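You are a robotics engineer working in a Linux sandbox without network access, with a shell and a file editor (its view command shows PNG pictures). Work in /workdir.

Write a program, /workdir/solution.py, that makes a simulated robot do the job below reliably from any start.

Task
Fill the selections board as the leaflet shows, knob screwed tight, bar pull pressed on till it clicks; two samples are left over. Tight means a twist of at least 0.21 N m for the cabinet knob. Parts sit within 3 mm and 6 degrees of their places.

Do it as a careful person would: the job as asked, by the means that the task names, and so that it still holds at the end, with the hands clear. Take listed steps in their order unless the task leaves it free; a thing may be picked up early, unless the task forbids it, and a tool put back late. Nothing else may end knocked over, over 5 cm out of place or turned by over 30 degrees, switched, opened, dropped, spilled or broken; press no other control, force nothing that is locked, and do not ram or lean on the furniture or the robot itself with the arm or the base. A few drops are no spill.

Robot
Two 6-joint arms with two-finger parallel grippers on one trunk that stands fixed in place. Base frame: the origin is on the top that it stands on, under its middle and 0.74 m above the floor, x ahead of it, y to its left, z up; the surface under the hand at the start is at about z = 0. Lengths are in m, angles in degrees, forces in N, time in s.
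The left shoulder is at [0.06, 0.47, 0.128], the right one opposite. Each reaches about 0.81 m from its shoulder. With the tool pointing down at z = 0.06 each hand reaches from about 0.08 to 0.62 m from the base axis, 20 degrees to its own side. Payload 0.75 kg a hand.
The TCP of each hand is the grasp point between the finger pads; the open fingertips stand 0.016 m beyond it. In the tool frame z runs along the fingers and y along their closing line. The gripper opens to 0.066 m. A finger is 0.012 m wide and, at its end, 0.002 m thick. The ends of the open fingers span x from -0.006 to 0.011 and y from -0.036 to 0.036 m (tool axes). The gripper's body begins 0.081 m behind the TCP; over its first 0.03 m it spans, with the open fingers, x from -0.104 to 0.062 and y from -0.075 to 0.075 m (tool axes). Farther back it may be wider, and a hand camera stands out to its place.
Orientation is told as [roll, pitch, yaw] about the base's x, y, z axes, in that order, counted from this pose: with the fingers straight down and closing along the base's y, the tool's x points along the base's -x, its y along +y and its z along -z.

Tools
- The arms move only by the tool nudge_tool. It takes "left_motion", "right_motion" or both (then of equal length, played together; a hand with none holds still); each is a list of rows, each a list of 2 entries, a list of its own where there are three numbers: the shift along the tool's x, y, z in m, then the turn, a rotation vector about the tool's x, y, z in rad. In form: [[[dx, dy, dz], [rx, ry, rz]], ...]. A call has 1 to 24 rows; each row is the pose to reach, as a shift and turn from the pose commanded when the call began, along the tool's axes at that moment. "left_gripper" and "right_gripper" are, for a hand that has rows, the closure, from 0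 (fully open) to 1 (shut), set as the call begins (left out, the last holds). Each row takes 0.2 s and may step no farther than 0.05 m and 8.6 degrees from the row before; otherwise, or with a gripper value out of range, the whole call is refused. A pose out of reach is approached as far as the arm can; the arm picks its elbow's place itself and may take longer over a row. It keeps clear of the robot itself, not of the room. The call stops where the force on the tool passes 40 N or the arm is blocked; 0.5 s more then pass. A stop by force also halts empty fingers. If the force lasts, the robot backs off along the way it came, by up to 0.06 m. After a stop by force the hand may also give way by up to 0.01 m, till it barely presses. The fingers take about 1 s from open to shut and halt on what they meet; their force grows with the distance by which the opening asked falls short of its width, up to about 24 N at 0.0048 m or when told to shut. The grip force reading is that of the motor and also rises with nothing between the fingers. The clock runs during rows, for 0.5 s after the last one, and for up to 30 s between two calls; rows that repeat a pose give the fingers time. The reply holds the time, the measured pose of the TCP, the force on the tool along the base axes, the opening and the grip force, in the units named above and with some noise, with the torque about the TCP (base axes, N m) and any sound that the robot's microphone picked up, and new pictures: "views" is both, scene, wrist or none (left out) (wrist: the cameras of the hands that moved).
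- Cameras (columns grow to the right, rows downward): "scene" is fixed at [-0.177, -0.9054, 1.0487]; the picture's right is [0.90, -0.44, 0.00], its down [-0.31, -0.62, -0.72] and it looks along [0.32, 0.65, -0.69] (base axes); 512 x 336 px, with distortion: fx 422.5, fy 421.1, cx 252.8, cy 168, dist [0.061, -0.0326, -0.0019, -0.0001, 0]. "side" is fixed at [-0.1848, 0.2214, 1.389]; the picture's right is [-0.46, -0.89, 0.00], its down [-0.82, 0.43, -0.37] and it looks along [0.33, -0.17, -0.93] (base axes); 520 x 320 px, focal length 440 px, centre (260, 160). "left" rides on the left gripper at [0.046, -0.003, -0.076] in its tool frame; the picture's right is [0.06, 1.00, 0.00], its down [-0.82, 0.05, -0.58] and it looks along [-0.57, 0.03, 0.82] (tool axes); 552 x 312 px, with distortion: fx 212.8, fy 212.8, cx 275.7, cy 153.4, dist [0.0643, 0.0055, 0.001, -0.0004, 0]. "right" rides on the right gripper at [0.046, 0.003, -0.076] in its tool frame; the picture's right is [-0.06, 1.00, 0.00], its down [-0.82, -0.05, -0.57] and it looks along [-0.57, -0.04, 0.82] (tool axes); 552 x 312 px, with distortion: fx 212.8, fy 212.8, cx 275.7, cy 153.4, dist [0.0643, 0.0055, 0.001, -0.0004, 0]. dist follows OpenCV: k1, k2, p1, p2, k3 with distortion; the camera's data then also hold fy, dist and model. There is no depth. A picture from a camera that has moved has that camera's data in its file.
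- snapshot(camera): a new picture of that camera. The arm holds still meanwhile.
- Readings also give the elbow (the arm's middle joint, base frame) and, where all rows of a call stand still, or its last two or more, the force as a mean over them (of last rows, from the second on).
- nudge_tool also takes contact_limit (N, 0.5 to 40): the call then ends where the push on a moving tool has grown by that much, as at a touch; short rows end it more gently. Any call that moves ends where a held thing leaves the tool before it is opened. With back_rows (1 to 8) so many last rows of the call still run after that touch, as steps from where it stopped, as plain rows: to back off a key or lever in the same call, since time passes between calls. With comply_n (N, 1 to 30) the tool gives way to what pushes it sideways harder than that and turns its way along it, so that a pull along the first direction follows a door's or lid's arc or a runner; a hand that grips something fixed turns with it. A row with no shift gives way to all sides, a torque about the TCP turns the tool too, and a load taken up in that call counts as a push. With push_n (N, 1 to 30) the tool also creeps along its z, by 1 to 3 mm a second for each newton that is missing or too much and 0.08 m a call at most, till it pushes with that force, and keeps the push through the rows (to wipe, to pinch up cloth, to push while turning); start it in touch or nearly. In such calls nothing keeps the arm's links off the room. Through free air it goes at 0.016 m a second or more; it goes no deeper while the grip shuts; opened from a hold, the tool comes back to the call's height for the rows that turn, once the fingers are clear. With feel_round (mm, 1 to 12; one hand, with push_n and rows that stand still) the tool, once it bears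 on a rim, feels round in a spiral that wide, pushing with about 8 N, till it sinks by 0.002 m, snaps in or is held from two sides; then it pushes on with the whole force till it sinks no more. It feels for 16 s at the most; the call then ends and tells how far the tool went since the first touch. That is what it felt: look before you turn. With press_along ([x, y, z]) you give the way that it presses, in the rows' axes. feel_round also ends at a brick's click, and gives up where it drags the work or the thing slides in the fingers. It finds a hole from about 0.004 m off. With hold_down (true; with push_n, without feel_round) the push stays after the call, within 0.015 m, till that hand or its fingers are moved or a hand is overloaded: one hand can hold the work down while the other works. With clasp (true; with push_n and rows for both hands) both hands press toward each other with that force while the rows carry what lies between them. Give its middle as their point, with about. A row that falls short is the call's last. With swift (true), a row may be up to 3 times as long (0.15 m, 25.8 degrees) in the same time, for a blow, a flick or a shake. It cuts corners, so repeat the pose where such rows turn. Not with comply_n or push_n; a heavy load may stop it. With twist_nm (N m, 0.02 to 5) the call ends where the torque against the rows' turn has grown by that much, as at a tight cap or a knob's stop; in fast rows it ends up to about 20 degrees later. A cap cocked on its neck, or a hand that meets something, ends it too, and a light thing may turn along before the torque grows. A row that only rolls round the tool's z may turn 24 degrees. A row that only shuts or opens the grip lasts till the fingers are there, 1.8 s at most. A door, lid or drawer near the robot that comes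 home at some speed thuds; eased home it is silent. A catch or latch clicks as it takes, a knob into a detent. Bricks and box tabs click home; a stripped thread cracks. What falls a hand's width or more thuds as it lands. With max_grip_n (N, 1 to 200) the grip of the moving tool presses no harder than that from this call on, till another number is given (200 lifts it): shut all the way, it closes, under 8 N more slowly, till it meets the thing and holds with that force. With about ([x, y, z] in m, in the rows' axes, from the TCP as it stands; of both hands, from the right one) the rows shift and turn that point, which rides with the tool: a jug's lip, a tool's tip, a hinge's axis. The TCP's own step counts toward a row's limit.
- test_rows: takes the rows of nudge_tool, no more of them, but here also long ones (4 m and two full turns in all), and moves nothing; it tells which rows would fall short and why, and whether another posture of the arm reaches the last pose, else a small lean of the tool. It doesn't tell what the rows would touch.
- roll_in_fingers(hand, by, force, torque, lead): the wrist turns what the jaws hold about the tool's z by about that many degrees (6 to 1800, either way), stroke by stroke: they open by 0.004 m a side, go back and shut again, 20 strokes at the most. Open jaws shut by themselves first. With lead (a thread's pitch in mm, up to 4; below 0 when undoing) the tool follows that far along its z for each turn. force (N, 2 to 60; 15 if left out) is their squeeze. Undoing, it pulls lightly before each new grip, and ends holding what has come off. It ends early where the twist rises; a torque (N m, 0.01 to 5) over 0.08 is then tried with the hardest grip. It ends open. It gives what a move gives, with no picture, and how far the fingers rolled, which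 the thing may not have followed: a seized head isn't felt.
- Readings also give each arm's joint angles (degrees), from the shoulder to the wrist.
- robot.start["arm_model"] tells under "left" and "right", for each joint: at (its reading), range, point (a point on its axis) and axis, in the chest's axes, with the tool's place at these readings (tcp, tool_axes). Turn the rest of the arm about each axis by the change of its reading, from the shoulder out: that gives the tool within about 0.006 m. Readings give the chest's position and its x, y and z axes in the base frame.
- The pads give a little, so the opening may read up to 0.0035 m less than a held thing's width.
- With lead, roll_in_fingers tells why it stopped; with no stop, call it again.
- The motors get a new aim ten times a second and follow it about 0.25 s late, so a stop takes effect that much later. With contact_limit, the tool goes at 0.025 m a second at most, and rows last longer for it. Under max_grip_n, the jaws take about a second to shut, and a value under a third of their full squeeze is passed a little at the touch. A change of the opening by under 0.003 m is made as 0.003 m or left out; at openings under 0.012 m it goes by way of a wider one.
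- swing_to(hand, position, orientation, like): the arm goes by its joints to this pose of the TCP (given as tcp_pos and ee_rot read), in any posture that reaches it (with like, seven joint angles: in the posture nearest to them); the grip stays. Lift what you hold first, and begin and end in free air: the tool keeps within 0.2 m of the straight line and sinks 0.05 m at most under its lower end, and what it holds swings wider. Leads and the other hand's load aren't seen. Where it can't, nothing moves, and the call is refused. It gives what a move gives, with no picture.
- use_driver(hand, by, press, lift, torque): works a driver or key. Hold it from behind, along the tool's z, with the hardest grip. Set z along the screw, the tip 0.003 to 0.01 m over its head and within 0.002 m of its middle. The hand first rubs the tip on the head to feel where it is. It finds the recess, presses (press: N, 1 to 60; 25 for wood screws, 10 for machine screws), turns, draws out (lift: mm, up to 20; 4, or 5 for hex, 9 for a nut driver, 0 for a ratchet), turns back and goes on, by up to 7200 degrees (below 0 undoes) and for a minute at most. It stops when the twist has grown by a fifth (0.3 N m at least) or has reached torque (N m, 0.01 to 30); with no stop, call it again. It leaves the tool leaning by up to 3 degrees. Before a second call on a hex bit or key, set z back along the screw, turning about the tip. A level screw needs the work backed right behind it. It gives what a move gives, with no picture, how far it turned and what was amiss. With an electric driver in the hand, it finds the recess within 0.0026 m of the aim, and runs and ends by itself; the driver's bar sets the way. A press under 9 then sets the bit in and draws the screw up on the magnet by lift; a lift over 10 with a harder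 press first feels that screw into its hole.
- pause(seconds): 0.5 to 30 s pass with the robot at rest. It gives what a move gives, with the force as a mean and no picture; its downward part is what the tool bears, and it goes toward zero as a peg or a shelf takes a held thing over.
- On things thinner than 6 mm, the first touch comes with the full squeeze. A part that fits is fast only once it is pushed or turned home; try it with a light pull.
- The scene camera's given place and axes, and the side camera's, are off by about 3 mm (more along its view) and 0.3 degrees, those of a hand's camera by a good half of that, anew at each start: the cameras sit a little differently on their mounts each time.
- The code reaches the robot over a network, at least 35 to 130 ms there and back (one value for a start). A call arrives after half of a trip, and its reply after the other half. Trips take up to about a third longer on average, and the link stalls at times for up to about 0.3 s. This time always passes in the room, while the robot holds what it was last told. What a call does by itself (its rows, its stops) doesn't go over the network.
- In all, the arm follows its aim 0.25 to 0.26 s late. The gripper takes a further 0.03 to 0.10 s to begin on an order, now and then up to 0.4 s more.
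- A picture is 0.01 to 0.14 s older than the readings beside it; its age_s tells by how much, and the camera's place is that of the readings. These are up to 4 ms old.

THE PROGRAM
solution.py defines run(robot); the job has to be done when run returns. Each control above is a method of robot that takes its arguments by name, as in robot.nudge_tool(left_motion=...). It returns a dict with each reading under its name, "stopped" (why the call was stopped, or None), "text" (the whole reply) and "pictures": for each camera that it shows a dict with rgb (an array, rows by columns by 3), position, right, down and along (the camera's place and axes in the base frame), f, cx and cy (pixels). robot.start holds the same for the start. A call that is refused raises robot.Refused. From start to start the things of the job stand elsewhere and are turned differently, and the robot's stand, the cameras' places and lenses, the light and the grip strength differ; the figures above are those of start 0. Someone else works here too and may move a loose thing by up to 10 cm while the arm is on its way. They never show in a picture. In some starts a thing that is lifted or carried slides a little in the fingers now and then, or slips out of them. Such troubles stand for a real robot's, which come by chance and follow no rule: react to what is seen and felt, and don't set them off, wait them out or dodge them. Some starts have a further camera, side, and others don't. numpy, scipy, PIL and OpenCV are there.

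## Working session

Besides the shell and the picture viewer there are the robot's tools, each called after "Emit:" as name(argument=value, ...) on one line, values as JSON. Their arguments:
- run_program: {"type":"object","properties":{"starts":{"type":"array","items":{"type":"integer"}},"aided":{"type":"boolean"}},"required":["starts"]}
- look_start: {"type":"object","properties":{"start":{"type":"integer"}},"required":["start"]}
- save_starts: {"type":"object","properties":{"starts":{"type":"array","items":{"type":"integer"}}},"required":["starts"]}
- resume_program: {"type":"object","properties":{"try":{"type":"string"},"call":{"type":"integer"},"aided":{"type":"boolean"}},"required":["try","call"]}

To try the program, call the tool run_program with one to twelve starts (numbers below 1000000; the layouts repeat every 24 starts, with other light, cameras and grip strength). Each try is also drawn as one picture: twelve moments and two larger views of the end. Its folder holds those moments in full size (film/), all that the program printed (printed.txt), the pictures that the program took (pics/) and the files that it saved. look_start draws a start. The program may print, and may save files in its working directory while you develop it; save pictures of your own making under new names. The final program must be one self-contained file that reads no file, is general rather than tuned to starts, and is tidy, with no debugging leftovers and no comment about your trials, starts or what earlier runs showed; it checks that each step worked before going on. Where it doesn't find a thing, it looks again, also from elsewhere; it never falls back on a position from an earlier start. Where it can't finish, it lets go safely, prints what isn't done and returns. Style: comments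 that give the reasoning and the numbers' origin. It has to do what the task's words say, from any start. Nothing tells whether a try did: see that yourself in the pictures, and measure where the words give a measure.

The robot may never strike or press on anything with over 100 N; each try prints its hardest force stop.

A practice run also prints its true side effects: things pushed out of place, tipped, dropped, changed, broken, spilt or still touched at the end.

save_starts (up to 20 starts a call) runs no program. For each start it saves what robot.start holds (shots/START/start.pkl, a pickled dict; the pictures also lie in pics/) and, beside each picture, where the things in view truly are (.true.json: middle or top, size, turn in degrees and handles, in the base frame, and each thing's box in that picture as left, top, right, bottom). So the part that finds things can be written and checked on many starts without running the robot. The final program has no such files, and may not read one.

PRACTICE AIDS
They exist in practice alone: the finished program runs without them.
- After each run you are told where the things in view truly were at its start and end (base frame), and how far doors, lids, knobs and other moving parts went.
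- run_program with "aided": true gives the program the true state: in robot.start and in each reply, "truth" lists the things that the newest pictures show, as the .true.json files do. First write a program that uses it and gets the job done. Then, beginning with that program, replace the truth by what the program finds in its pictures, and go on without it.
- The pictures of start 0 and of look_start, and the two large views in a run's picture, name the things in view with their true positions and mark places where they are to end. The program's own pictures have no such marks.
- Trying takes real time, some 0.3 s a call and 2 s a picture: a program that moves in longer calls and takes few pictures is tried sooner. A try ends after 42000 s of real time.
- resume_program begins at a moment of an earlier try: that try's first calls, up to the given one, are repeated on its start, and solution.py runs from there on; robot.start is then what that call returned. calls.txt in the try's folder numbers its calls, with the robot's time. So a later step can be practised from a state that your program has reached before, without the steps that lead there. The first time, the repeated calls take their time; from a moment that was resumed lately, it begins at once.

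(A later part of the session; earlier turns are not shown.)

```bash
cd /workdir && cat src/70_job.py
```

```text
# --------------------------------------------------------------------------------------
# The job
# --------------------------------------------------------------------------------------
ORDER = [*RECESSES, "backplate", "knob", "pull"]  # as the leaflet numbers its steps
ENTRY = {"backplate": STUD_TOP, "knob": STUD_TOP, "pull": PIN_TOP}  # else a recess's rim

# Poses of the left tool, mirrored for the right one, as x, y, z in the base frame, yaw and lean.
PARK = (0.34, 0.42, 0.25, 0, 0)
FIRST_LOOKS = [(0.22, 0.10, 0.24, -25, 0), (0.20, 0.04, 0.28, -10, 0), (0.26, 0.20, 0.28, -60, 0)]
SURVEY = [(0.30, 0.42, 0.28, 60, 0), (0.44, 0.33, 0.28, 0, 15), (0.40, 0.20, 0.28, -35, 20),
          (0.36, 0.33, 0.28, 0, 5), (0.26, 0.30, 0.28, 0, 0), (0.17, 0.26, 0.28, 0, -5),
          (0.12, 0.23, 0.28, 0, -20), (0.14, 0.24, 0.28, -90, 10), (0.24, 0.24, 0.28, -165, 0)]

# Looks at the board that set the joints' errors apart: the point looked at in mm, the tool's
# yaw, lean and roll, and the camera's distance.
BOARD_LOOKS = [((-20, 40), -70, 15, 0, 0.26), ((-40, 30), -30, 5, 12, 0.22), ((-50, 60), 10, 15, 0, 0.22),
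               ((0, 80), -110, 5, -10, 0.22), ((-40, 60), -70, 25, 15, 0.19),
               ((-40, 90), -45, -5, -12, 0.19), ((20, 60), -90, 0, 10, 0.2)]

# Where to try a part, in mm along the tool's x and y, while it won't go in. The recesses leave
# 0.4 mm a side, and a part's place in the fingers is least certain along x.
OFFSETS = [(0, 0), (0, 0), (0.7, 0), (-0.7, 0), (0, 0.7), (0, -0.7), (1.4, 0), (-1.4, 0)]


def station(hand, x, y, z, yaw, lean):
    return hand.base() @ pose([x, hand.outward * y, z], tool_axes(hand.outward * yaw * DEG, lean * DEG))


def looking(hand, at, yaw, lean, roll, distance):
    """The tool's pose that has a point of the board in the picture's upper part, above the fingers."""
    axes = turn(2, hand.outward * yaw * DEG) @ turn(0, hand.outward * roll * DEG) @ tool_axes(0, lean * DEG)
    eye = apply(hand.mount(), distance * unit(np.array([[0, -0.46, 1]])))[0]
    return pose([at[0] * MM, hand.outward * at[1] * MM, BOARD_TOP] - axes @ eye, axes)


def add_sighting(hand, view, shift, angle):
    """Refine a hand's errors on a picture of the board, taken from about where it thinks."""
    mount, share = fit_fingers(view, hand.camera_read, hand.width)
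    if share > 0.6:
        hand.finger_shifts.append((mount - hand.camera_read)[:3, 3])
    camera, information, share = fit_board(view, view.pose, np.repeat([shift, angle], 3),
                                           view.pose[:3, 3] + 0.1 * view.pose[:3, 2])
    if share > 0.6:
        hand.sightings.append((view.joints, camera, information))
        hand.calibrate()
    return share > 0.6


def calibrate(hand):
    """Find the board, and from several looks at it the errors of this arm and its camera."""
    for first in FIRST_LOOKS:
        hand.forget()
        hand.move(hand.arc(station(hand, *first)))
        views = [hand.look()]
        hand.base_guess = inverse(locate_board(views[0]))
        views[0].pose = hand.base_guess @ views[0].pose
        if not add_sighting(hand, views[0], 12 * MM, 2.5 * DEG):
            continue
        for look in BOARD_LOOKS:
            goal = looking(hand, *look)
            if hand.reaches(goal) > 4 * DEG:
                hand.move(hand.arc(goal))
                views.append(hand.look())
                doubt = 3 if len(hand.sightings) < 4 else 1
                add_sighting(hand, views[-1], doubt * 2 * MM, doubt * 0.5 * DEG)
        log('calibrated', hand.side, hand.calibrate(), hand.base()[:3, 3] * 1000)  #D
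        if (hand.calibrate() < 2).sum() >= 5:  # residuals in units of their expected size
            for view in views:
                view.pose = hand.tool_at(view.joints) @ hand.mount()
            hand.table = table_colour(views)
            return
    raise Trouble(f"the {hand.side} hand's camera does not find the board")


class Job:
    def __init__(self, robot):
        self.hands = [Hand(robot, side) for side in ("left", "right")]
        self.scene = self.planner = None
        self.surveys = 0
        self.done = []

    def prepare(self):
        for hand in self.hands[::-1]:
            hand.move(hand.arc(station(hand, *PARK)))
        for hand in self.hands:
            calibrate(hand)
            hand.move(hand.arc(station(hand, *PARK)))
        self.scene = Scene(self.hands[0].base(), [hand.chain.shoulder for hand in self.hands])
        self.planner = Planner(self.scene, self.hands)
        self.survey()

    # ---- getting about ----
    def travel(self, hand, goal, must=False):
        path = self.planner.route(hand, goal) or must and self.planner.route(hand, goal, must=True)
        if not path:
            raise Trouble(f"the {hand.side} arm finds no clear way")
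        hand.move(path)

    def park(self, hand):
        if np.linalg.norm(difference(station(hand, *PARK), hand.aim)) > 0.01:
            self.travel(hand, station(hand, *PARK), True)

    def make_way(self, hand):
        for other in self.hands:
            if other is not hand:
                self.park(other)

    def possible(self, hold):
        self.make_way(hold.hand)
        return self.planner.route(hold.hand, above(hold.tool), hold.tool) is not None

    def withdraw(self, hand, opening):
        """Open, and draw back along the fingers."""
        hand.open(opening)
        hand.shift(-45 * MM * hand.aim[:3, 2])
        if hand.adrift:
            hand.regain()

    # ---- looking ----
    def survey(self):
        """Look over the whole table with both hands, each time from slightly different places."""
        views = []
        vary = np.array([15 * MM, 15 * MM, 0, 20, 0]) * np.sin(self.surveys * np.array([2, 4, 0, 2, 0]))
        self.surveys += 1
        for hand in self.hands:
            self.make_way(hand)
            hand.open()
            for look in SURVEY:
                path = self.planner.route(hand, station(hand, *(look + vary)))
                if path is None: log('survey skips', hand.side, look)  #D
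                if path is not None:
                    hand.move(path)
                    views.append(hand.look())
        self.scene.read_survey(views)
        log_survey(self.scene)  #D

    def sight_loose(self, hand, part, reach):
        """Find a part anew near where it was. Returns the tool's pose at the picture."""
        view = hand.look()
        tilted = abs(part.pose[2, :3]).max() < np.cos(2 * DEG)
        found, score = fit_resting(part, [view], part.pose, reach, 3 * DEG * tilted)
        log('loose', part.name, mmd(difference(found, part.pose)), round(score, 2), fit=(part.name, found))  #D
        if score < FOUND:
            raise Trouble(f"the {part.name} is not where it was")
        part.pose = found
        return view.tool

    def sight_held(self, hand, view):
        """Measure how the part sits in the fingers. The pads leave it free only in their plane."""
        part, expected = hand.held, view.tool @ hand.first_grip
        pads = view.tool @ pose(PAD - 4 * MM * UP)
        spread = np.array([2 * MM, 0.5 * MM, 2 * MM, 0.5 * DEG, 3 * DEG, 0.7 * DEG])
        found, share = match_edges(part, [view], expected, pads, spread)
        # Colour finds a part that has slid, but shadows mislead it, so it has to be clearly better.
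        slid, _ = match_colour(part, [view], expected, pads, spread * [1.5, 1, 1.5, 0, 1.5, 0])
        slid, slid_share = match_edges(part, [view], slid, pads, spread)
        hand.grip = inverse(view.tool) @ (slid if slid_share > share + 0.1 else found)
        log('  held', mmd(difference(hand.grip, hand.first_grip)), round(share, 2), round(slid_share, 2), fit=(part.name, view.tool @ hand.grip))  #D
        if slid_share > share + 0.1:
            hand.first_grip = hand.grip

    def sight_board(self, view, part, at, fresh):
        """Measure the board's pose near a part's seat, past that part at its pose at.

        The board is loose, and an arm's errors differ from place to place."""
        board = self.scene.board
        if fresh:
            board = flat_pose(*board[:2, 3], 0, yaw_of(board))
        blockers = self.scene.seated() + [(part.body, inverse(board) @ at)]
        for doubt in (4, 12) if fresh else (1, 4, 12):
            spread = np.array([doubt * MM, doubt * MM, 0.7 * MM, 0.15 * DEG, 0.15 * DEG, doubt / 4 * DEG])
            camera, _, share = fit_board(view, inverse(board) @ view.pose, spread,
                                         self.scene.seat(part)[:3, 3], blockers)
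            log('  board', doubt, mmd(difference(view.pose @ inverse(camera) @ self.scene.seat(part), self.scene.seat(part))), round(share, 2))  #D
            if share > 0.5:
                self.scene.board = view.pose @ inverse(camera)
                return
        raise Trouble("the board does not show as expected")

    def sight_seated(self, hand, part, height=0.0):
        """Whether a part that the hand has just left is at its seat, or this high over it.

        One look cannot tell a part that is high from one that is near, so it takes two."""
        scene, seat = self.scene, above(self.scene.seat(part), height)
        views, start = [], hand.aim
        for aside in np.array([[0, 0, 0], [70, 0, -15], [25, 60, -15], [25, -60, -15]]) * MM:
            if views:
                path = self.planner.route(hand, start @ pose(aside))
                if path is None:
                    continue
                hand.move(path)
            view = hand.look()
            self.sight_board(view, part, scene.board @ seat, True)
            view.pose = inverse(scene.board) @ view.pose
            views.append(view)
            log('  at', fit=(part.name, scene.board @ seat)); DATA[-1]['in_board'] = view.pose  #D
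            if len(views) == 2:
                break
        sunk = BOARD_TOP - RECESS_FLOOR if part.name in RECESSES else 1 * MM
        spread = np.array([1.5 * MM, 1.5 * MM, 3 * MM, 4 * DEG, 4 * DEG, DEG * (part.period > 0)])
        fits = []
        for guess in (seat, match_colour(part, views, above(seat, 2 * MM), seat, spread)[0]):
            found, share = match_edges(part, views, guess, guess, spread, sunk)
            fits.append((share + colour_scores(part, views, found, found[None])[0], found))
            log('  fit', mmd(difference(found, seat)), round(share, 2), round(fits[-1][0], 2))  #D
        score, found = max(fits, key=lambda fit: fit[0])
        off = apply(found, part.body.corners) - apply(seat, part.body.corners)
        log('seated', part.name, mmd(difference(found, seat)), round(score, 2), 'rise', round(off[:, 2].max() * 1000, 1), truth(part.name), fit=(part.name, scene.board @ found))  #D
        if score < FOUND:
            raise Trouble(f"the {part.name} has not stayed at its place")
        part.pose = scene.board @ found
        # A part that has caught on a recess's rim is 6 mm high there.
        return off[:, 2].max() < 3.5 * MM and np.linalg.norm(off.mean(axis=0)[:2]) < 2.5 * MM

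    # ---- handling ----
    def take(self, part, hold):
        """Pick a part up. Tells False if it lies so differently that the plan no longer holds."""
        hand, grasp = hold.hand, hold.grasp
        part.pose = hold.pose
        hand.open(hold.opening)
        self.travel(hand, above(hold.tool))
        # First with the fingertips 6 mm over the part, which somebody may have moved meanwhile.
        hover = (apply(part.pose, part.body.corners)[:, 2].max() + 6 * MM
                 - apply(hold.tool, finger_points(hold.opening))[:, 2].min())
        descent = Descent(hand)
        descent.rehearse(above(hold.tool, hover + 4 * MM))
        self.sight_loose(hand, part, 7 * MM)
        change = difference(part.pose, hold.pose)
        if np.linalg.norm(change[:2]) > 8 * MM or np.linalg.norm(change[3:]) > 8 * DEG:
            hand.shift(45 * MM * UP)
            return False
        descent.rehearse(above(part.pose @ grasp.tool, hover), 1.5 * MM, 3)
        for _ in range(4):
            descent.rehearse(part.pose @ grasp.tool)
            tool = self.sight_loose(hand, part, 1.5 * MM)
            miss = difference(inverse(tool) @ part.pose, inverse(grasp.tool))
            if np.linalg.norm(miss[:3]) < 1.8 * MM:
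                break
        log('take', part.name, hand.side, mmd(miss), descent.count)  #D
        if np.linalg.norm(miss[:3]) > 4 * MM:
            raise Trouble(f"the fingers do not get down round the {part.name}")
        hand.shut()
        if not -4 * MM < hand.width - part.width < 1.5 * MM:
            raise Trouble(f"the fingers have not got hold of the {part.name}")
        # Shutting has centred and squared the part between the pads.
        hand.grip = hand.first_grip = moved(inverse(grasp.tool), miss * [1, 0, 1, 0, 1, 0])
        hand.held, hand.source = part, hold
        hand.source.pose = part.pose
        hand.shift(45 * MM * UP)
        return True

    def put(self, hold):
        """Set the held part down on the table."""
        hand, part = hold.hand, hold.hand.held
        goal = hold.pose @ inverse(hand.grip)
        self.travel(hand, above(goal))
        descent = Descent(hand)
        descent.rehearse(above(goal, 12 * MM), MM, 3)
        descent.to(above(goal, -3 * MM))  # far from the board, heights are known to about 3 mm
        part.pose = hold.pose
        log('put', part.name, mmd(difference(hand.tool @ hand.grip, hold.pose)))  #D
        self.withdraw(hand, hold.opening)

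    def set_in(self, hold):
        """Bring the held part into its recess, or onto its stud or pins, and let it go.

        Returns how high over its seat it was left."""
        hand, part, scene = hold.hand, hold.hand.held, self.scene
        seat = pose(scene.seat(part)[:3, 3], (inverse(scene.board) @ hold.pose)[:3, :3])
        entry = ENTRY.get(part.name, BOARD_TOP) - seat[2, 3]

        def goal(height, offset=(0, 0)):
            return scene.board @ above(seat, height) @ inverse(hand.grip) @ pose([*offset, 0])

        def height():
            return (inverse(scene.board) @ hand.tool @ hand.grip)[2, 3] - seat[2, 3]

        def measure(fresh):
            view = hand.look()
            self.sight_held(hand, view)
            self.sight_board(view, part, view.tool @ hand.grip, fresh)
            return view.tool

        self.travel(hand, goal(entry + 25 * MM))
        measure(True)
        descent = Descent(hand)
        descent.rehearse(goal(entry + 8 * MM))
        for offset in np.array(OFFSETS) * MM:
            # Rehearse to 3 mm over the entry until the part arrives true, then go on down.
            for _ in range(4):
                descent.to(goal(entry + 3 * MM, offset))
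                tool = measure(False)
                descent.learn(tool)
                miss = difference(tool @ hand.grip, goal(entry + 3 * MM, offset) @ hand.grip)
                log(' hover', mmd(miss))  #D
                if (np.hypot(*miss[:2]) < 0.5 * MM and abs(miss[2]) < MM
                        and (abs(miss[5]) < 0.3 * DEG or not part.period)):
                    break
            descent.to(goal(entry - 2 * MM, offset))
            if part.name == "knob":  # it finds the stud as it turns
                for _ in range(3):
                    hand.adrift |= bool(hand.roll(FIRST_TURN / 3, 0.6 * MM))
            else:
                hand.shift(-7 * MM * UP, 1.5 * MM)
            log('pushed', part.name, round((height() - entry) * 1000, 1), hand.force, hand.heard)  #D
            # Pressed on a rim, the arm's give alone reads as up to 3 mm.
            if height() < entry - (3.3 if part.name == "knob" else 4.5) * MM:
                if part.name == "backplate":  # its stud is long, and the fingers end at the door's face
                    hand.shift((2 * MM - height()) * UP, 3 * MM)
                left = max(height(), 0)
                part.pose = scene.board @ above(seat, left)
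                self.withdraw(hand, hold.opening)
                return left
            if part.name == "knob":  # back first, in case the thread has caught after all
                hand.wind_to(hand.wound(goal(entry)))
        raise Trouble(f"the {part.name} does not go into its place")

    def bring(self, part):
        """Take a part to its seat, by way of the table where it needs a new grip."""
        for _ in range(6):
            if part.pose is None:
                raise Trouble(f"the {part.name} is not to be seen")
            taking, giving, final = self.planner.next_move(part, self.possible)
            hand = taking.hand
            log('plan', part.name, taking.hand.side, round(taking.cost, 1), 'lean', lean_of(taking.tool), lean_of(giving.tool), 'open', mmd([taking.opening, giving.opening]), final, taking.hand.joints_for(np.array([taking.tool, giving.tool])).ravel() // DEG)  #D
            if not self.take(part, taking):
                continue
            if not final:
                self.put(giving)
                continue
            self.sight_held(hand, hand.look())
            hand.heard = ""
            height = self.set_in(giving)
            # The knob and the pull stay high until they are made fast.
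            if self.sight_seated(hand, part, height * (part.name in ("knob", "pull"))):
                part.seated = True
                return
        raise Trouble(f"the {part.name} is no nearer to its place")

    # ---- making fast ----
    def hover_over(self, part, hold, height):
        """Bring a hand to this height over a seated part. Returns its goal there and its descent."""
        hand = hold.hand
        on_board = inverse(self.scene.board) @ hold.tool
        self.make_way(hand)
        hand.open(hold.opening)
        self.travel(hand, above(hold.tool, height + 20 * MM))
        self.sight_board(hand.look(), part, self.scene.board @ self.scene.seat(part), True)
        goal, descent = self.scene.board @ on_board, Descent(hand)
        descent.rehearse(above(goal, height), 0.7 * MM)
        return goal, descent

    def press(self, part, most):
        """Press on a seated part's middle with the shut fingers, till it snaps or with most newtons."""
        # The fingertips lie across the pull's bar, so that they cannot slip off it.
        hold = self.planner.best_at_seat(part, [Grasp([0, 0, part.height / MM], tool_axes(90 * DEG))])
        hand, hold.opening = hold.hand, 0.0
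        goal, descent = self.hover_over(part, hold, 14 * MM)
        descent.to(above(goal, 4 * MM))
        hand.heard, start = "", hand.aim
        for _ in range(20):  # the arm yields about 1 mm for each newton
            stopped = hand.play(hand.line(above(hand.aim, -2.5 * MM), 1.5 * MM))
            log(' press', mmd(difference(hand.tool, goal)), hand.force, hand.heard)  #D
            hand.adrift |= bool(stopped)
            if stopped or "snap" in hand.heard or hand.force[2] > most:
                break
        hand.move(hand.line(above(start), 10 * MM))
        if hand.adrift:
            hand.regain()
        hand.open()
        return hand

    def last_turn(self, hand):
        """Turn the knob on in small steps with a firm grip. Tells whether it came up tight."""
        hand.shut()
        twists = []
        for _ in range(30):
            hand.adrift |= bool(hand.roll(DEG))
            twists.append(hand.twist)
            # The wrist's friction adds 0.06 N m to the reading, so 0.38 is well over the 0.21
            # asked for. A weak grip slips before that, and then the reading levels off.
            if twists[-1] > 0.38 or len(twists) > 7 and min(twists[-5:]) > 0.31:
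                log(' twists', np.array(twists))  #D
                return True
        log(' twists', np.array(twists))  #D
        return False

    def screw_tight(self, knob):
        hold = self.planner.best_at_seat(knob, grasps(knob))
        hand = hold.hand
        goal, descent = self.hover_over(knob, hold, 28 * MM)
        descent.rehearse(above(goal, 2.5 * MM), 0.7 * MM)  # it has about 5 mm to go
        for _ in range(16):
            # A light grip slips rather than wrench the thread where the knob comes up at speed.
            hand.shut(10)
            if abs(hand.width - knob.width) > 4 * MM:
                raise Trouble("the fingers have not got hold of the knob")
            half = (150 * DEG - hand.wound(hand.aim)) / 2
            stiff = any(hand.roll(half, twist_nm=0.12) for _ in range(2))
            log(' stroke', stiff, hand.twist, hand.width, mmd(difference(hand.tool, goal))[:3], truth('knob'))  #D
            hand.adrift |= stiff
            hand.open(knob.width + 12 * MM)
            if stiff:
                hand.wind_to(min(hand.wound(hand.aim), 90 * DEG))
                tight = self.last_turn(hand)
                hand.open(knob.width + 12 * MM)
                if tight:
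                    hand.wind_to(hand.wound(goal))
                    self.withdraw(hand, hold.opening)
                    return hand
            hand.wind_to(-150 * DEG)
        raise Trouble("the knob turns without coming tight")

    def make_fast(self, part):
        if part.name == "knob":
            if not self.sight_seated(self.screw_tight(part), part):
                raise Trouble("the knob is tight but not down on its backplate")
        elif part.name == "pull" and not any("snap" in hand.heard for hand in self.hands):
            hand = self.press(part, 34)  # a push fit takes up to 25 N, and friction adds to the reading
            if "snap" not in hand.heard:
                raise Trouble("the pull has not clicked")
            if not self.sight_seated(hand, part):
                raise Trouble("the pull has clicked but does not sit right")

    # ---- the whole ----
    def let_go(self):
        """Put back whatever is held, and bring both hands clear."""
        for hand in self.hands:
            if hand.held:
                hand.regain()
                try:
                    self.put(hand.source)
                except Trouble:
                    self.set_down(hand)
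            elif hand.aim[2, 3] < 0.1 or hand.adrift:
                hand.open(hand.width + 12 * MM)
                hand.regain()
                hand.move(hand.line(highest(hand, hand.aim, max(hand.aim[2, 3] + 30 * MM, 70 * MM)), 10 * MM))
        for hand in self.hands:
            self.park(hand)

    def set_down(self, hand):
        """As a last resort, lower what is held till it touches something, and leave it there."""
        while hand.held and (hand.tool @ hand.grip)[2, 3] > 0:
            if hand.play(hand.line(above(hand.aim, -15 * MM), 3 * MM), contact_limit=12):
                hand.adrift = True
                break
        self.withdraw(hand, hand.width + 12 * MM)

    def fit(self, part):
        for attempt in range(5):
            try:
                if attempt:
                    self.let_go()
                    self.survey()
                if not part.seated:
                    self.bring(part)
                self.make_fast(part)
                self.done.append(part.name)
                return
            except Trouble as trouble:
                log('TROUBLE', trouble, truth(part.name))  #D
                print(f"{part.name}: {trouble}")
        raise Trouble(f"the {part.name} could not be fitted, and the later steps have to wait for it")


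def run(robot):
    job = Job(robot)
    try:
        job.prepare()
        for name in ORDER:
            job.fit(job.scene.parts[name])
    except Trouble as trouble:
        print(f"Giving up: {trouble}")
    try:
        job.let_go()
    except Trouble as trouble:
        print(f"The hands are not clear: {trouble}")
    left = [name for name in ORDER if name not in job.done]
    print("Not done: " + ", ".join(left) if left else "The board is filled.")
```

```bash
cd /workdir && cat src/10_geometry.py src/50_hand.py
```

```text
import cv2
import numpy as np
from scipy.spatial.transform import Rotation

MM = 0.001
DEG = np.pi / 180
UP = np.array([0.0, 0.0, 1.0])
TOOL_DOWN = np.diag([-1.0, 1.0, -1.0])  # the tool's axes at roll = pitch = yaw = 0


# --------------------------------------------------------------------------------------
# Geometry. A pose is a 4 x 4 matrix; most helpers also take stacks of them.
# --------------------------------------------------------------------------------------
def pose(position=(0, 0, 0), rotation=np.eye(3)):
    position, rotation = np.asarray(position, float), np.asarray(rotation, float)
    out = np.zeros(np.broadcast_shapes(position.shape[:-1], rotation.shape[:-2]) + (4, 4))
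    out[..., :3, :3], out[..., :3, 3], out[..., 3, 3] = rotation, position, 1
    return out


def inverse(T):
    back = np.swapaxes(T[..., :3, :3], -1, -2)
    return pose(-(back @ T[..., :3, 3:])[..., 0], back)


def apply(T, points):
    return points @ np.swapaxes(T[..., :3, :3], -1, -2) + T[..., None, :3, 3]


def turn(axis, angle):
    """Rotation about axis 0, 1 or 2."""
    c, s = np.cos(angle), np.sin(angle)
    i, j = (axis + 1) % 3, (axis + 2) % 3
    out = np.zeros(np.shape(angle) + (3, 3))
    out[..., axis, axis] = 1
    out[..., i, i], out[..., i, j], out[..., j, i], out[..., j, j] = c, -s, s, c
    return out


def rotation_of(vector):
    return Rotation.from_rotvec(vector).as_matrix()


def vector_of(rotation):
    return Rotation.from_matrix(rotation).as_rotvec()


def moved(T, step, pivot=None):
    """T shifted by step[:3] and turned by step[3:] about pivot, all in the outer frame."""
    step = np.asarray(step, float)
    pivot = T[:3, 3] if pivot is None else pivot
    spin = rotation_of(step[..., 3:])
    return pose(pivot + spin @ (T[:3, 3] - pivot) + step[..., :3], spin @ T[:3, :3])


def shifted(T, shift):
    return pose(T[:3, 3] + shift, T[:3, :3])


def difference(A, B):
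    """The step for which moved(B, step) is A."""
    spin = A[..., :3, :3] @ np.swapaxes(B[..., :3, :3], -1, -2)
    return np.concatenate([A[..., :3, 3] - B[..., :3, 3], vector_of(spin)], axis=-1)


def flat_pose(x, y, z, yaw):
    return pose(np.stack(np.broadcast_arrays(x, y, z), axis=-1), turn(2, yaw))


def yaw_of(T):
    return np.arctan2(T[1, 0], T[0, 0])


def tool_axes(yaw, lean=0.0):
    """Fingers down, yawed, then leaning toward the side that the hand's camera looks to."""
    return turn(2, yaw) @ turn(1, -lean) @ TOOL_DOWN


def wrap(angle, period=2 * np.pi):
    return (angle + period / 2) % period - period / 2


def unit(v):
    return v / (np.linalg.norm(v, axis=-1, keepdims=True) + 1e-12)


class Chain:
    """Closed-form kinematics of one arm: turret, two links in a plane, spherical wrist."""

    MOVING = [0, 1, 3, 4, 5, 6]  # the third of the seven listed joints is a dummy

    def __init__(self, start, side):
        model = start["arm_model"][side]
        points = np.array(model["point"])
        upper = points[3] - points[1]
        self.mirror = np.sign(model["axis"][0][2])
        self.shoulder = points[1] + start["chest position"]
        self.upper = np.linalg.norm(upper)
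        self.fore = np.linalg.norm(points[5] - points[3])
        self.hand = np.linalg.norm(model["tcp"] - points[5])
        self.limits = np.array(model["range"])[self.MOVING] * DEG
        # The elbow stands a little ahead of the line that the shoulder's reading tells.
        outward = turn(2, self.mirror * model["at"][0] * DEG)[:, 0]
        self.bend = np.arctan2(upper @ outward, upper[2]) - model["at"][1] * DEG

    def forward(self, q):
        q = np.moveaxis(np.asarray(q, float), -1, 0)
        turret = turn(2, self.mirror * q[0])
        upper = turret @ turn(1, q[1] + self.bend)
        fore = turret @ turn(1, q[1] + q[2])
        tool = fore @ turn(2, self.mirror * q[3]) @ turn(1, q[4]) @ turn(2, self.mirror * q[5])
        return pose(self.shoulder + self.upper * upper[..., 2] + self.fore * fore[..., 2]
                    + self.hand * tool[..., 2], tool)

    def joints(self, T):
        """Joint angles with the elbow up and the wrist bent down; NaN where out of reach."""
        wrist = T[..., :3, 3] - self.hand * T[..., :3, 2] - self.shoulder
        out, up = np.hypot(wrist[..., 0], wrist[..., 1]), wrist[..., 2]
        azimuth = np.arctan2(wrist[..., 1], wrist[..., 0])
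        cosine = (out**2 + up**2 - self.upper**2 - self.fore**2) / (2 * self.upper * self.fore)
        elbow = np.arccos(np.where(abs(cosine) <= 1, cosine, np.nan))
        lift = np.arctan2(out, up) - np.arctan2(self.fore * np.sin(elbow),
                                                self.upper + self.fore * np.cos(elbow))
        rest = turn(1, -lift - elbow) @ turn(2, -azimuth) @ T[..., :3, :3]
        return np.stack([self.mirror * azimuth, lift - self.bend, elbow + self.bend,
                         self.mirror * np.arctan2(rest[..., 1, 2], rest[..., 0, 2]),
                         np.arccos(np.clip(rest[..., 2, 2], -1, 1)),
                         self.mirror * np.arctan2(rest[..., 2, 1], -rest[..., 2, 0])], axis=-1)

    def margin(self, q):
        """How far the joints are from their limits, a straight elbow and a straight wrist."""
        low, high = self.limits.T.copy()
        low[2], low[4] = self.bend + 8 * DEG, 15 * DEG
        low[3], high[3] = -100 * DEG, 100 * DEG
        return np.nan_to_num(np.minimum(q - low, high - q).min(axis=-1), nan=-1.0)


# --------------------------------------------------------------------------------------
# One arm: what its readings truly mean, and how to move it
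# --------------------------------------------------------------------------------------
# How far an arm may be off what it reads: its six joints' zeros, its base against the board
# (shift, turn) and its camera on the gripper (shift, turn). The wrist has the large errors.
ERROR_SPREAD = np.r_[np.array([0.6, 0.8, 0.8, 3, 3, 3]) * DEG,
                     np.array([50, 50, 5]) * MM, np.array([0.8, 0.8, 8]) * DEG,
                     np.array([2, 2, 2]) * MM, np.array([0.2, 0.2, 0.2]) * DEG]


# The joints stick and slip by 0.2 to 0.8 degrees, but do so alike each time a motion is repeated.
# So every approach takes one path: these heights, with the joints that a descent would leave
# at rest (turret and the two rolls) swept in from one side. The sweep is up to 20 mm wide, and a
# rising tool stays up to 15 mm low, so it has to begin well above the parts' tops.
APPROACH_HEIGHTS = np.array([48, 48, 48, 42, 35, 28, 22.5, 18, 13.5, 9, 4.5, 0, 0]) * MM
APPROACH_SWEEP = np.outer([3, 3, 3, 2, 1] + [0] * 8, [1, 0, 0, 1, 0, 1]) * 2 / 3 * DEG

# Shoulder, elbow and wrist with the tool 0.15 m high and 0.25 m out: clear of mast and leaflet.
FOLDED = np.array([np.nan, -18, 123, np.nan, 75, np.nan]) * DEG


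class Trouble(Exception):
    """A step has not worked; the job has to look again and try anew."""


class Hand:
    def __init__(self, robot, side):
        self.robot, self.side = robot, side
        self.chain = Chain(robot.start, side)
        self.outward = np.sign(self.chain.shoulder[1])  # 1 for the left arm, -1 for the right
        self.note(robot.start)
        self.command = self.read
        self.adrift = False  # whether the controller's command may differ from self.command
        self.lens = View(robot.start["pictures"][side])
        self.camera_read = inverse(self.read) @ self.lens.read
        self.lead = np.zeros(6)  # by how much its joints' aims have to lead an approach
        self.heard = ""
        self.held = None  # the part in the fingers
        self.grip = None  # its pose in the tool's frame
        self.first_grip = None  # the same as it was taken, or since it last slid
        self.source = None  # the hold at which it was taken
        self.forget()

    def forget(self):
        self.base_guess = pose()
        self.errors = np.zeros(len(ERROR_SPREAD))
        self.sightings, self.finger_shifts = [], []
        self.table = None

    def note(self, reply):
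        angles = Rotation.from_euler("xyz", reply[self.side + "_ee_rot"], degrees=True)
        self.read = pose(reply[self.side + "_tcp_pos"], angles.as_matrix() @ TOOL_DOWN)
        self.width = reply[self.side + "_width"]
        self.force = np.array(reply[self.side + "_ft_force"], float)
        self.twist = -np.dot(reply[self.side + "_ft_torque"], self.read[:3, 2])  # against a right-hand turn

    def call(self, control, **arguments):
        try:
            reply = getattr(self.robot, control)(**arguments)
        except self.robot.Refused as refusal:
            raise Trouble(f"the robot refused a call: {refusal}") from None
        self.heard += "".join(line for line in reply["text"].splitlines() if line.startswith("heard"))
        return reply

    # ---- the error model ----
    def base(self, errors=None):
        """The robot's base frame in the world, which is the board's frame as it first stood."""
        errors = self.errors if errors is None else errors
        return moved(self.base_guess, errors[..., 6:12], np.zeros(3))

    def mount(self, errors=None):
        """The camera in the tool's frame."""
        errors = self.errors if errors is None else errors
        return moved(self.camera_read, errors[..., 12:])

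    def tool_at(self, q):
        return self.base() @ self.chain.forward(q + self.errors[:6])

    def joints_for(self, tool):
        return wrap(self.chain.joints(inverse(self.base()) @ tool) - self.errors[:6])

    @property
    def shoulder(self):
        return apply(self.base(), self.chain.shoulder[None])[0]

    @property
    def tool(self):
        """Where the tool truly is."""
        return self.tool_at(self.chain.joints(self.read))

    @property
    def aim(self):
        """Where the tool has been told to be."""
        return self.tool_at(self.chain.joints(self.command))

    def calibrate(self):
        """Fit the errors to all sightings of the board so far."""
        q, seen, information = map(np.array, zip(*self.sightings))
        # Play in the joints leaves about 0.3 mm and 0.06 degrees that no fixed error explains.
        play = np.diag([0.3 * MM] * 3 + [0.06 * DEG] * 3) ** 2
        whiten = np.swapaxes(np.linalg.cholesky(np.linalg.inv(np.linalg.inv(information) + play)), 1, 2)

        def misses(steps):
            errors = self.errors + steps
            cameras = (self.base(errors)[:, None] @ self.chain.forward(q + errors[:, None, :6])
                       @ self.mount(errors)[:, None])
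            gaps = difference(cameras.reshape(-1, 4, 4), np.tile(seen, (len(steps), 1, 1)))
            return (whiten @ gaps.reshape(len(steps), -1, 6, 1)).reshape(len(steps), -1)

        prior, centre = 1 / ERROR_SPREAD**2, np.zeros(len(ERROR_SPREAD))
        if self.finger_shifts:
            prior[12:15], centre[12:15] = 1 / (0.4 * MM) ** 2, np.median(self.finger_shifts, axis=0)
        for number in range(5):
            miss, jacobian = slopes(misses, len(ERROR_SPREAD))
            size = (miss**2).reshape(-1, 6).mean(axis=1)
            weight = np.repeat(1 / (1 + size / 3) if number else np.ones_like(size), 6)
            self.errors = self.errors - np.linalg.solve(
                jacobian.T @ (jacobian * weight[:, None]) + np.diag(prior),
                jacobian.T @ (weight * miss) + prior * (self.errors - centre))
        return np.sqrt(size)

    def look(self):
        """A new picture, placed in the world, with the fingers masked."""
        view = View(self.call("snapshot", camera=self.side)["pictures"][self.side])
        both = np.array([self.read, view.read @ inverse(self.camera_read)])
        view.joints = self.chain.joints(both).mean(axis=0)
        view.tool = self.tool_at(view.joints)
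        view.pose = view.tool @ self.mount()
        view.hidden = finger_mask(view, self.mount(), self.width)
        if self.table is not None:
            read_colours(view, self.table)
        keep(self, view)  #D
        return view

    # ---- motion ----
    def reaches(self, tools):
        """How far the joints stay from their limits at these poses; below zero if out of reach."""
        return self.chain.margin(self.joints_for(np.asarray(tools)))

    def rows(self, aims):
        """These poses of the tool as the controller's commands, and as the rows of a call."""
        wanted = self.joints_for(np.array(aims))
        joints = np.clip(wanted, *(self.chain.limits + [0.3 * DEG, -0.3 * DEG]).T)
        if not (abs(wanted - joints) < 2 * DEG).all():
            raise Trouble(f"a pose is out of the {self.side} arm's reach")
        commands = self.chain.forward(joints)
        steps = difference(inverse(self.command) @ commands, pose())
        for before, step in zip(steps, steps[1:]):  # let a turn run on beyond half a circle
            if np.linalg.norm(step[3:] - before[3:]) > np.pi:
                step[3:] -= 2 * np.pi * unit(step[3:])
        return commands, {self.side + "_motion": [[s[:3].tolist(), s[3:].tolist()] for s in steps]}

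    def allowed(self, aims):
        """Whether the controller, which keeps clear of the robot itself, would follow this path."""
        if self.reaches(aims).min() < min(self.reaches(self.aim) - DEG, 0):
            return False
        some = np.unique(np.linspace(0, len(aims) - 1, 24).round().astype(int))
        return "short" not in self.call("test_rows", **self.rows(np.array(aims)[some])[1])["text"]

    def play(self, aims, **options):
        """One call with a row for each of these poses. Returns why it was stopped, if it was."""
        commands, rows = self.rows(aims)
        reply = self.call("nudge_tool", **rows, **options)
        self.note(reply)
        short = "out of reach" in reply["text"]
        self.command = self.read if reply["stopped"] or short else commands[-1]
        self.adrift |= short
        # The pads give by up to 3.5 mm, so a narrower reading means empty fingers.
        if self.held and self.width < self.held.width - 5 * MM:
            lost, self.held = self.held, None
            lost.pose, self.adrift = None, True
            raise Trouble(f"the {lost.name} has slipped out of the fingers")
        if short:
            raise Trouble(f"the {self.side} arm could not follow a path")
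        return reply["stopped"]

    def move(self, aims):
        """Follow a path of any length; 23 rows a call keep its turn under half a circle."""
        for first in range(0, len(aims), 23):
            stopped = self.play(aims[first:first + 23])
            if stopped:
                self.adrift = True
                raise Trouble(f"the {self.side} arm was stopped: {stopped}")

    def line(self, goal, stride=30 * MM, start=None):
        """Rows along the straight line to goal."""
        start = self.aim if start is None else start
        gap = difference(goal, start)
        count = int(max(np.linalg.norm(gap[:3]) / stride, np.linalg.norm(gap[3:]) / (6 * DEG))) + 1
        return list(moved(start, np.arange(1, count + 1)[:, None] / count * gap))

    def shift(self, shift, stride=10 * MM):
        self.move(self.line(shifted(self.aim, shift), stride))

    def arc(self, goal, start=None, fold=0.0):
        """Rows along a straight line of the joints, which is in reach if both its ends are.

        With fold, up to 1, the arm first draws in, then turns, and then reaches out again."""
        a, b = self.joints_for(np.array([self.aim if start is None else start, goal]))
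        share = np.linspace(0, 1, 257)[:, None]
        q = a + np.clip((share - fold / 4) / (1 - fold / 2), 0, 1) * (b - a)
        drawn = fold * np.minimum(4 * np.minimum(share, 1 - share), 1)
        return thinned(self.tool_at(q + drawn * np.nan_to_num(FOLDED - q)))

    def approach(self, goal, lead):
        """Rise, then come down to goal by the one path that all approaches take."""
        q = self.joints_for(pose(goal[:3, 3] + APPROACH_HEIGHTS[:, None] * UP, goal[:3, :3]))
        if np.isnan(q).any():
            raise Trouble(f"a pose is out of the {self.side} arm's reach")
        down = self.tool_at(q + lead - APPROACH_SWEEP)
        risen = shifted(self.aim, UP * max(down[0, 2, 3] - self.aim[2, 3], 0))
        self.move(self.line(risen, 20 * MM) + [risen] + self.line(down[0], start=risen) + list(down[1:]))

    def roll(self, angle, down=0.0, **options):
        """Turn about the tool's z, up to half a circle. Returns why it was stopped, if it was."""
        count = int(abs(angle) / (22 * DEG)) + 1
        shares = np.arange(1, count + 1) / count
        return self.play(self.aim @ flat_pose(0, 0, shares * down, shares * angle), **options)

    def wound(self, tools):
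        """The last joint's right-hand turn about the tool's z at these poses."""
        return self.chain.mirror * self.joints_for(tools)[..., 5]

    def wind_to(self, angle):
        for half in [(angle - self.wound(self.aim)) / 2] * 2:
            if self.roll(half):
                self.adrift = True
                raise Trouble(f"the {self.side} wrist was stopped")

    def open(self, width=OPEN):
        self.held = None
        self.play([self.aim] * 2, **{self.side + "_gripper": float(np.clip(1 - width / OPEN, 0, 1))})

    def shut(self, force=200):
        self.play([self.aim] * 3, max_grip_n=force, **{self.side + "_gripper": 1.0})

    def regain(self):
        """After a stop the command is known only roughly; an absolute move, upward, sets it anew."""
        command = shifted(self.command, UP * 20 * MM)
        angles = Rotation.from_matrix(command[:3, :3] @ TOOL_DOWN).as_euler("xyz", degrees=True)
        joints = np.insert(self.chain.joints(command) / DEG, 2, 0.0)
        reply = self.call("swing_to", hand=self.side, position=command[:3, 3].tolist(),
                          orientation=angles.tolist(), like=joints.tolist())
        self.note(reply)
        self.command, self.adrift = (self.read, True) if reply["stopped"] else (command, False)


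def thinned(path):
    """As few of these close-set poses as keep the steps within 35 mm and 7.5 degrees a row."""
    steps = difference(path[1:], path[:-1])
    sizes = np.maximum(np.linalg.norm(steps[:, :3], axis=1) / (35 * MM),
                       np.linalg.norm(steps[:, 3:], axis=1) / (7.5 * DEG))
    rows, gone = [path[0]], 0.0
    for here, size in zip(path, sizes):
        if gone + size > 1:
            rows.append(here)
            gone = 0.0
        gone += size
    return rows + [path[-1]]


class Descent:
    """Learns, by repeating an approach, by how much the joints' aims have to lead the goal."""

    LIMIT = np.array([1.5, 2, 2, 4, 4, 4]) * DEG  # friction and weight never ask for more

    def __init__(self, hand):
        self.hand, self.lead, self.goal, self.count = hand, hand.lead, None, 0

    def to(self, goal):
        self.goal = goal
        self.hand.approach(goal, self.lead)

    def learn(self, tool):
        """Take in where the last approach has ended, and tell by how far that missed."""
        reached, wanted = self.hand.joints_for(np.array([tool, self.goal]))
        self.count += 1
        # The falling gain averages over the joints' jerks.
        gain = max(self.count**-0.7, 0.35)
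        self.lead = np.clip(self.lead - gain * (reached - wanted), -self.LIMIT, self.LIMIT)
        if self.count == 1:  # a first approach always ends in free air, so it holds for others too
            self.hand.lead = self.hand.lead + 0.6 * (self.lead - self.hand.lead)
        log('   lead', mmd(difference(tool, self.goal)), self.lead / DEG)  #D
        return np.linalg.norm(tool[:3, 3] - self.goal[:3, 3])

    def rehearse(self, goal, tolerance=0.0, tries=1):
        for _ in range(tries):
            self.to(goal)
            if self.learn(self.hand.tool) < tolerance:
                break
```

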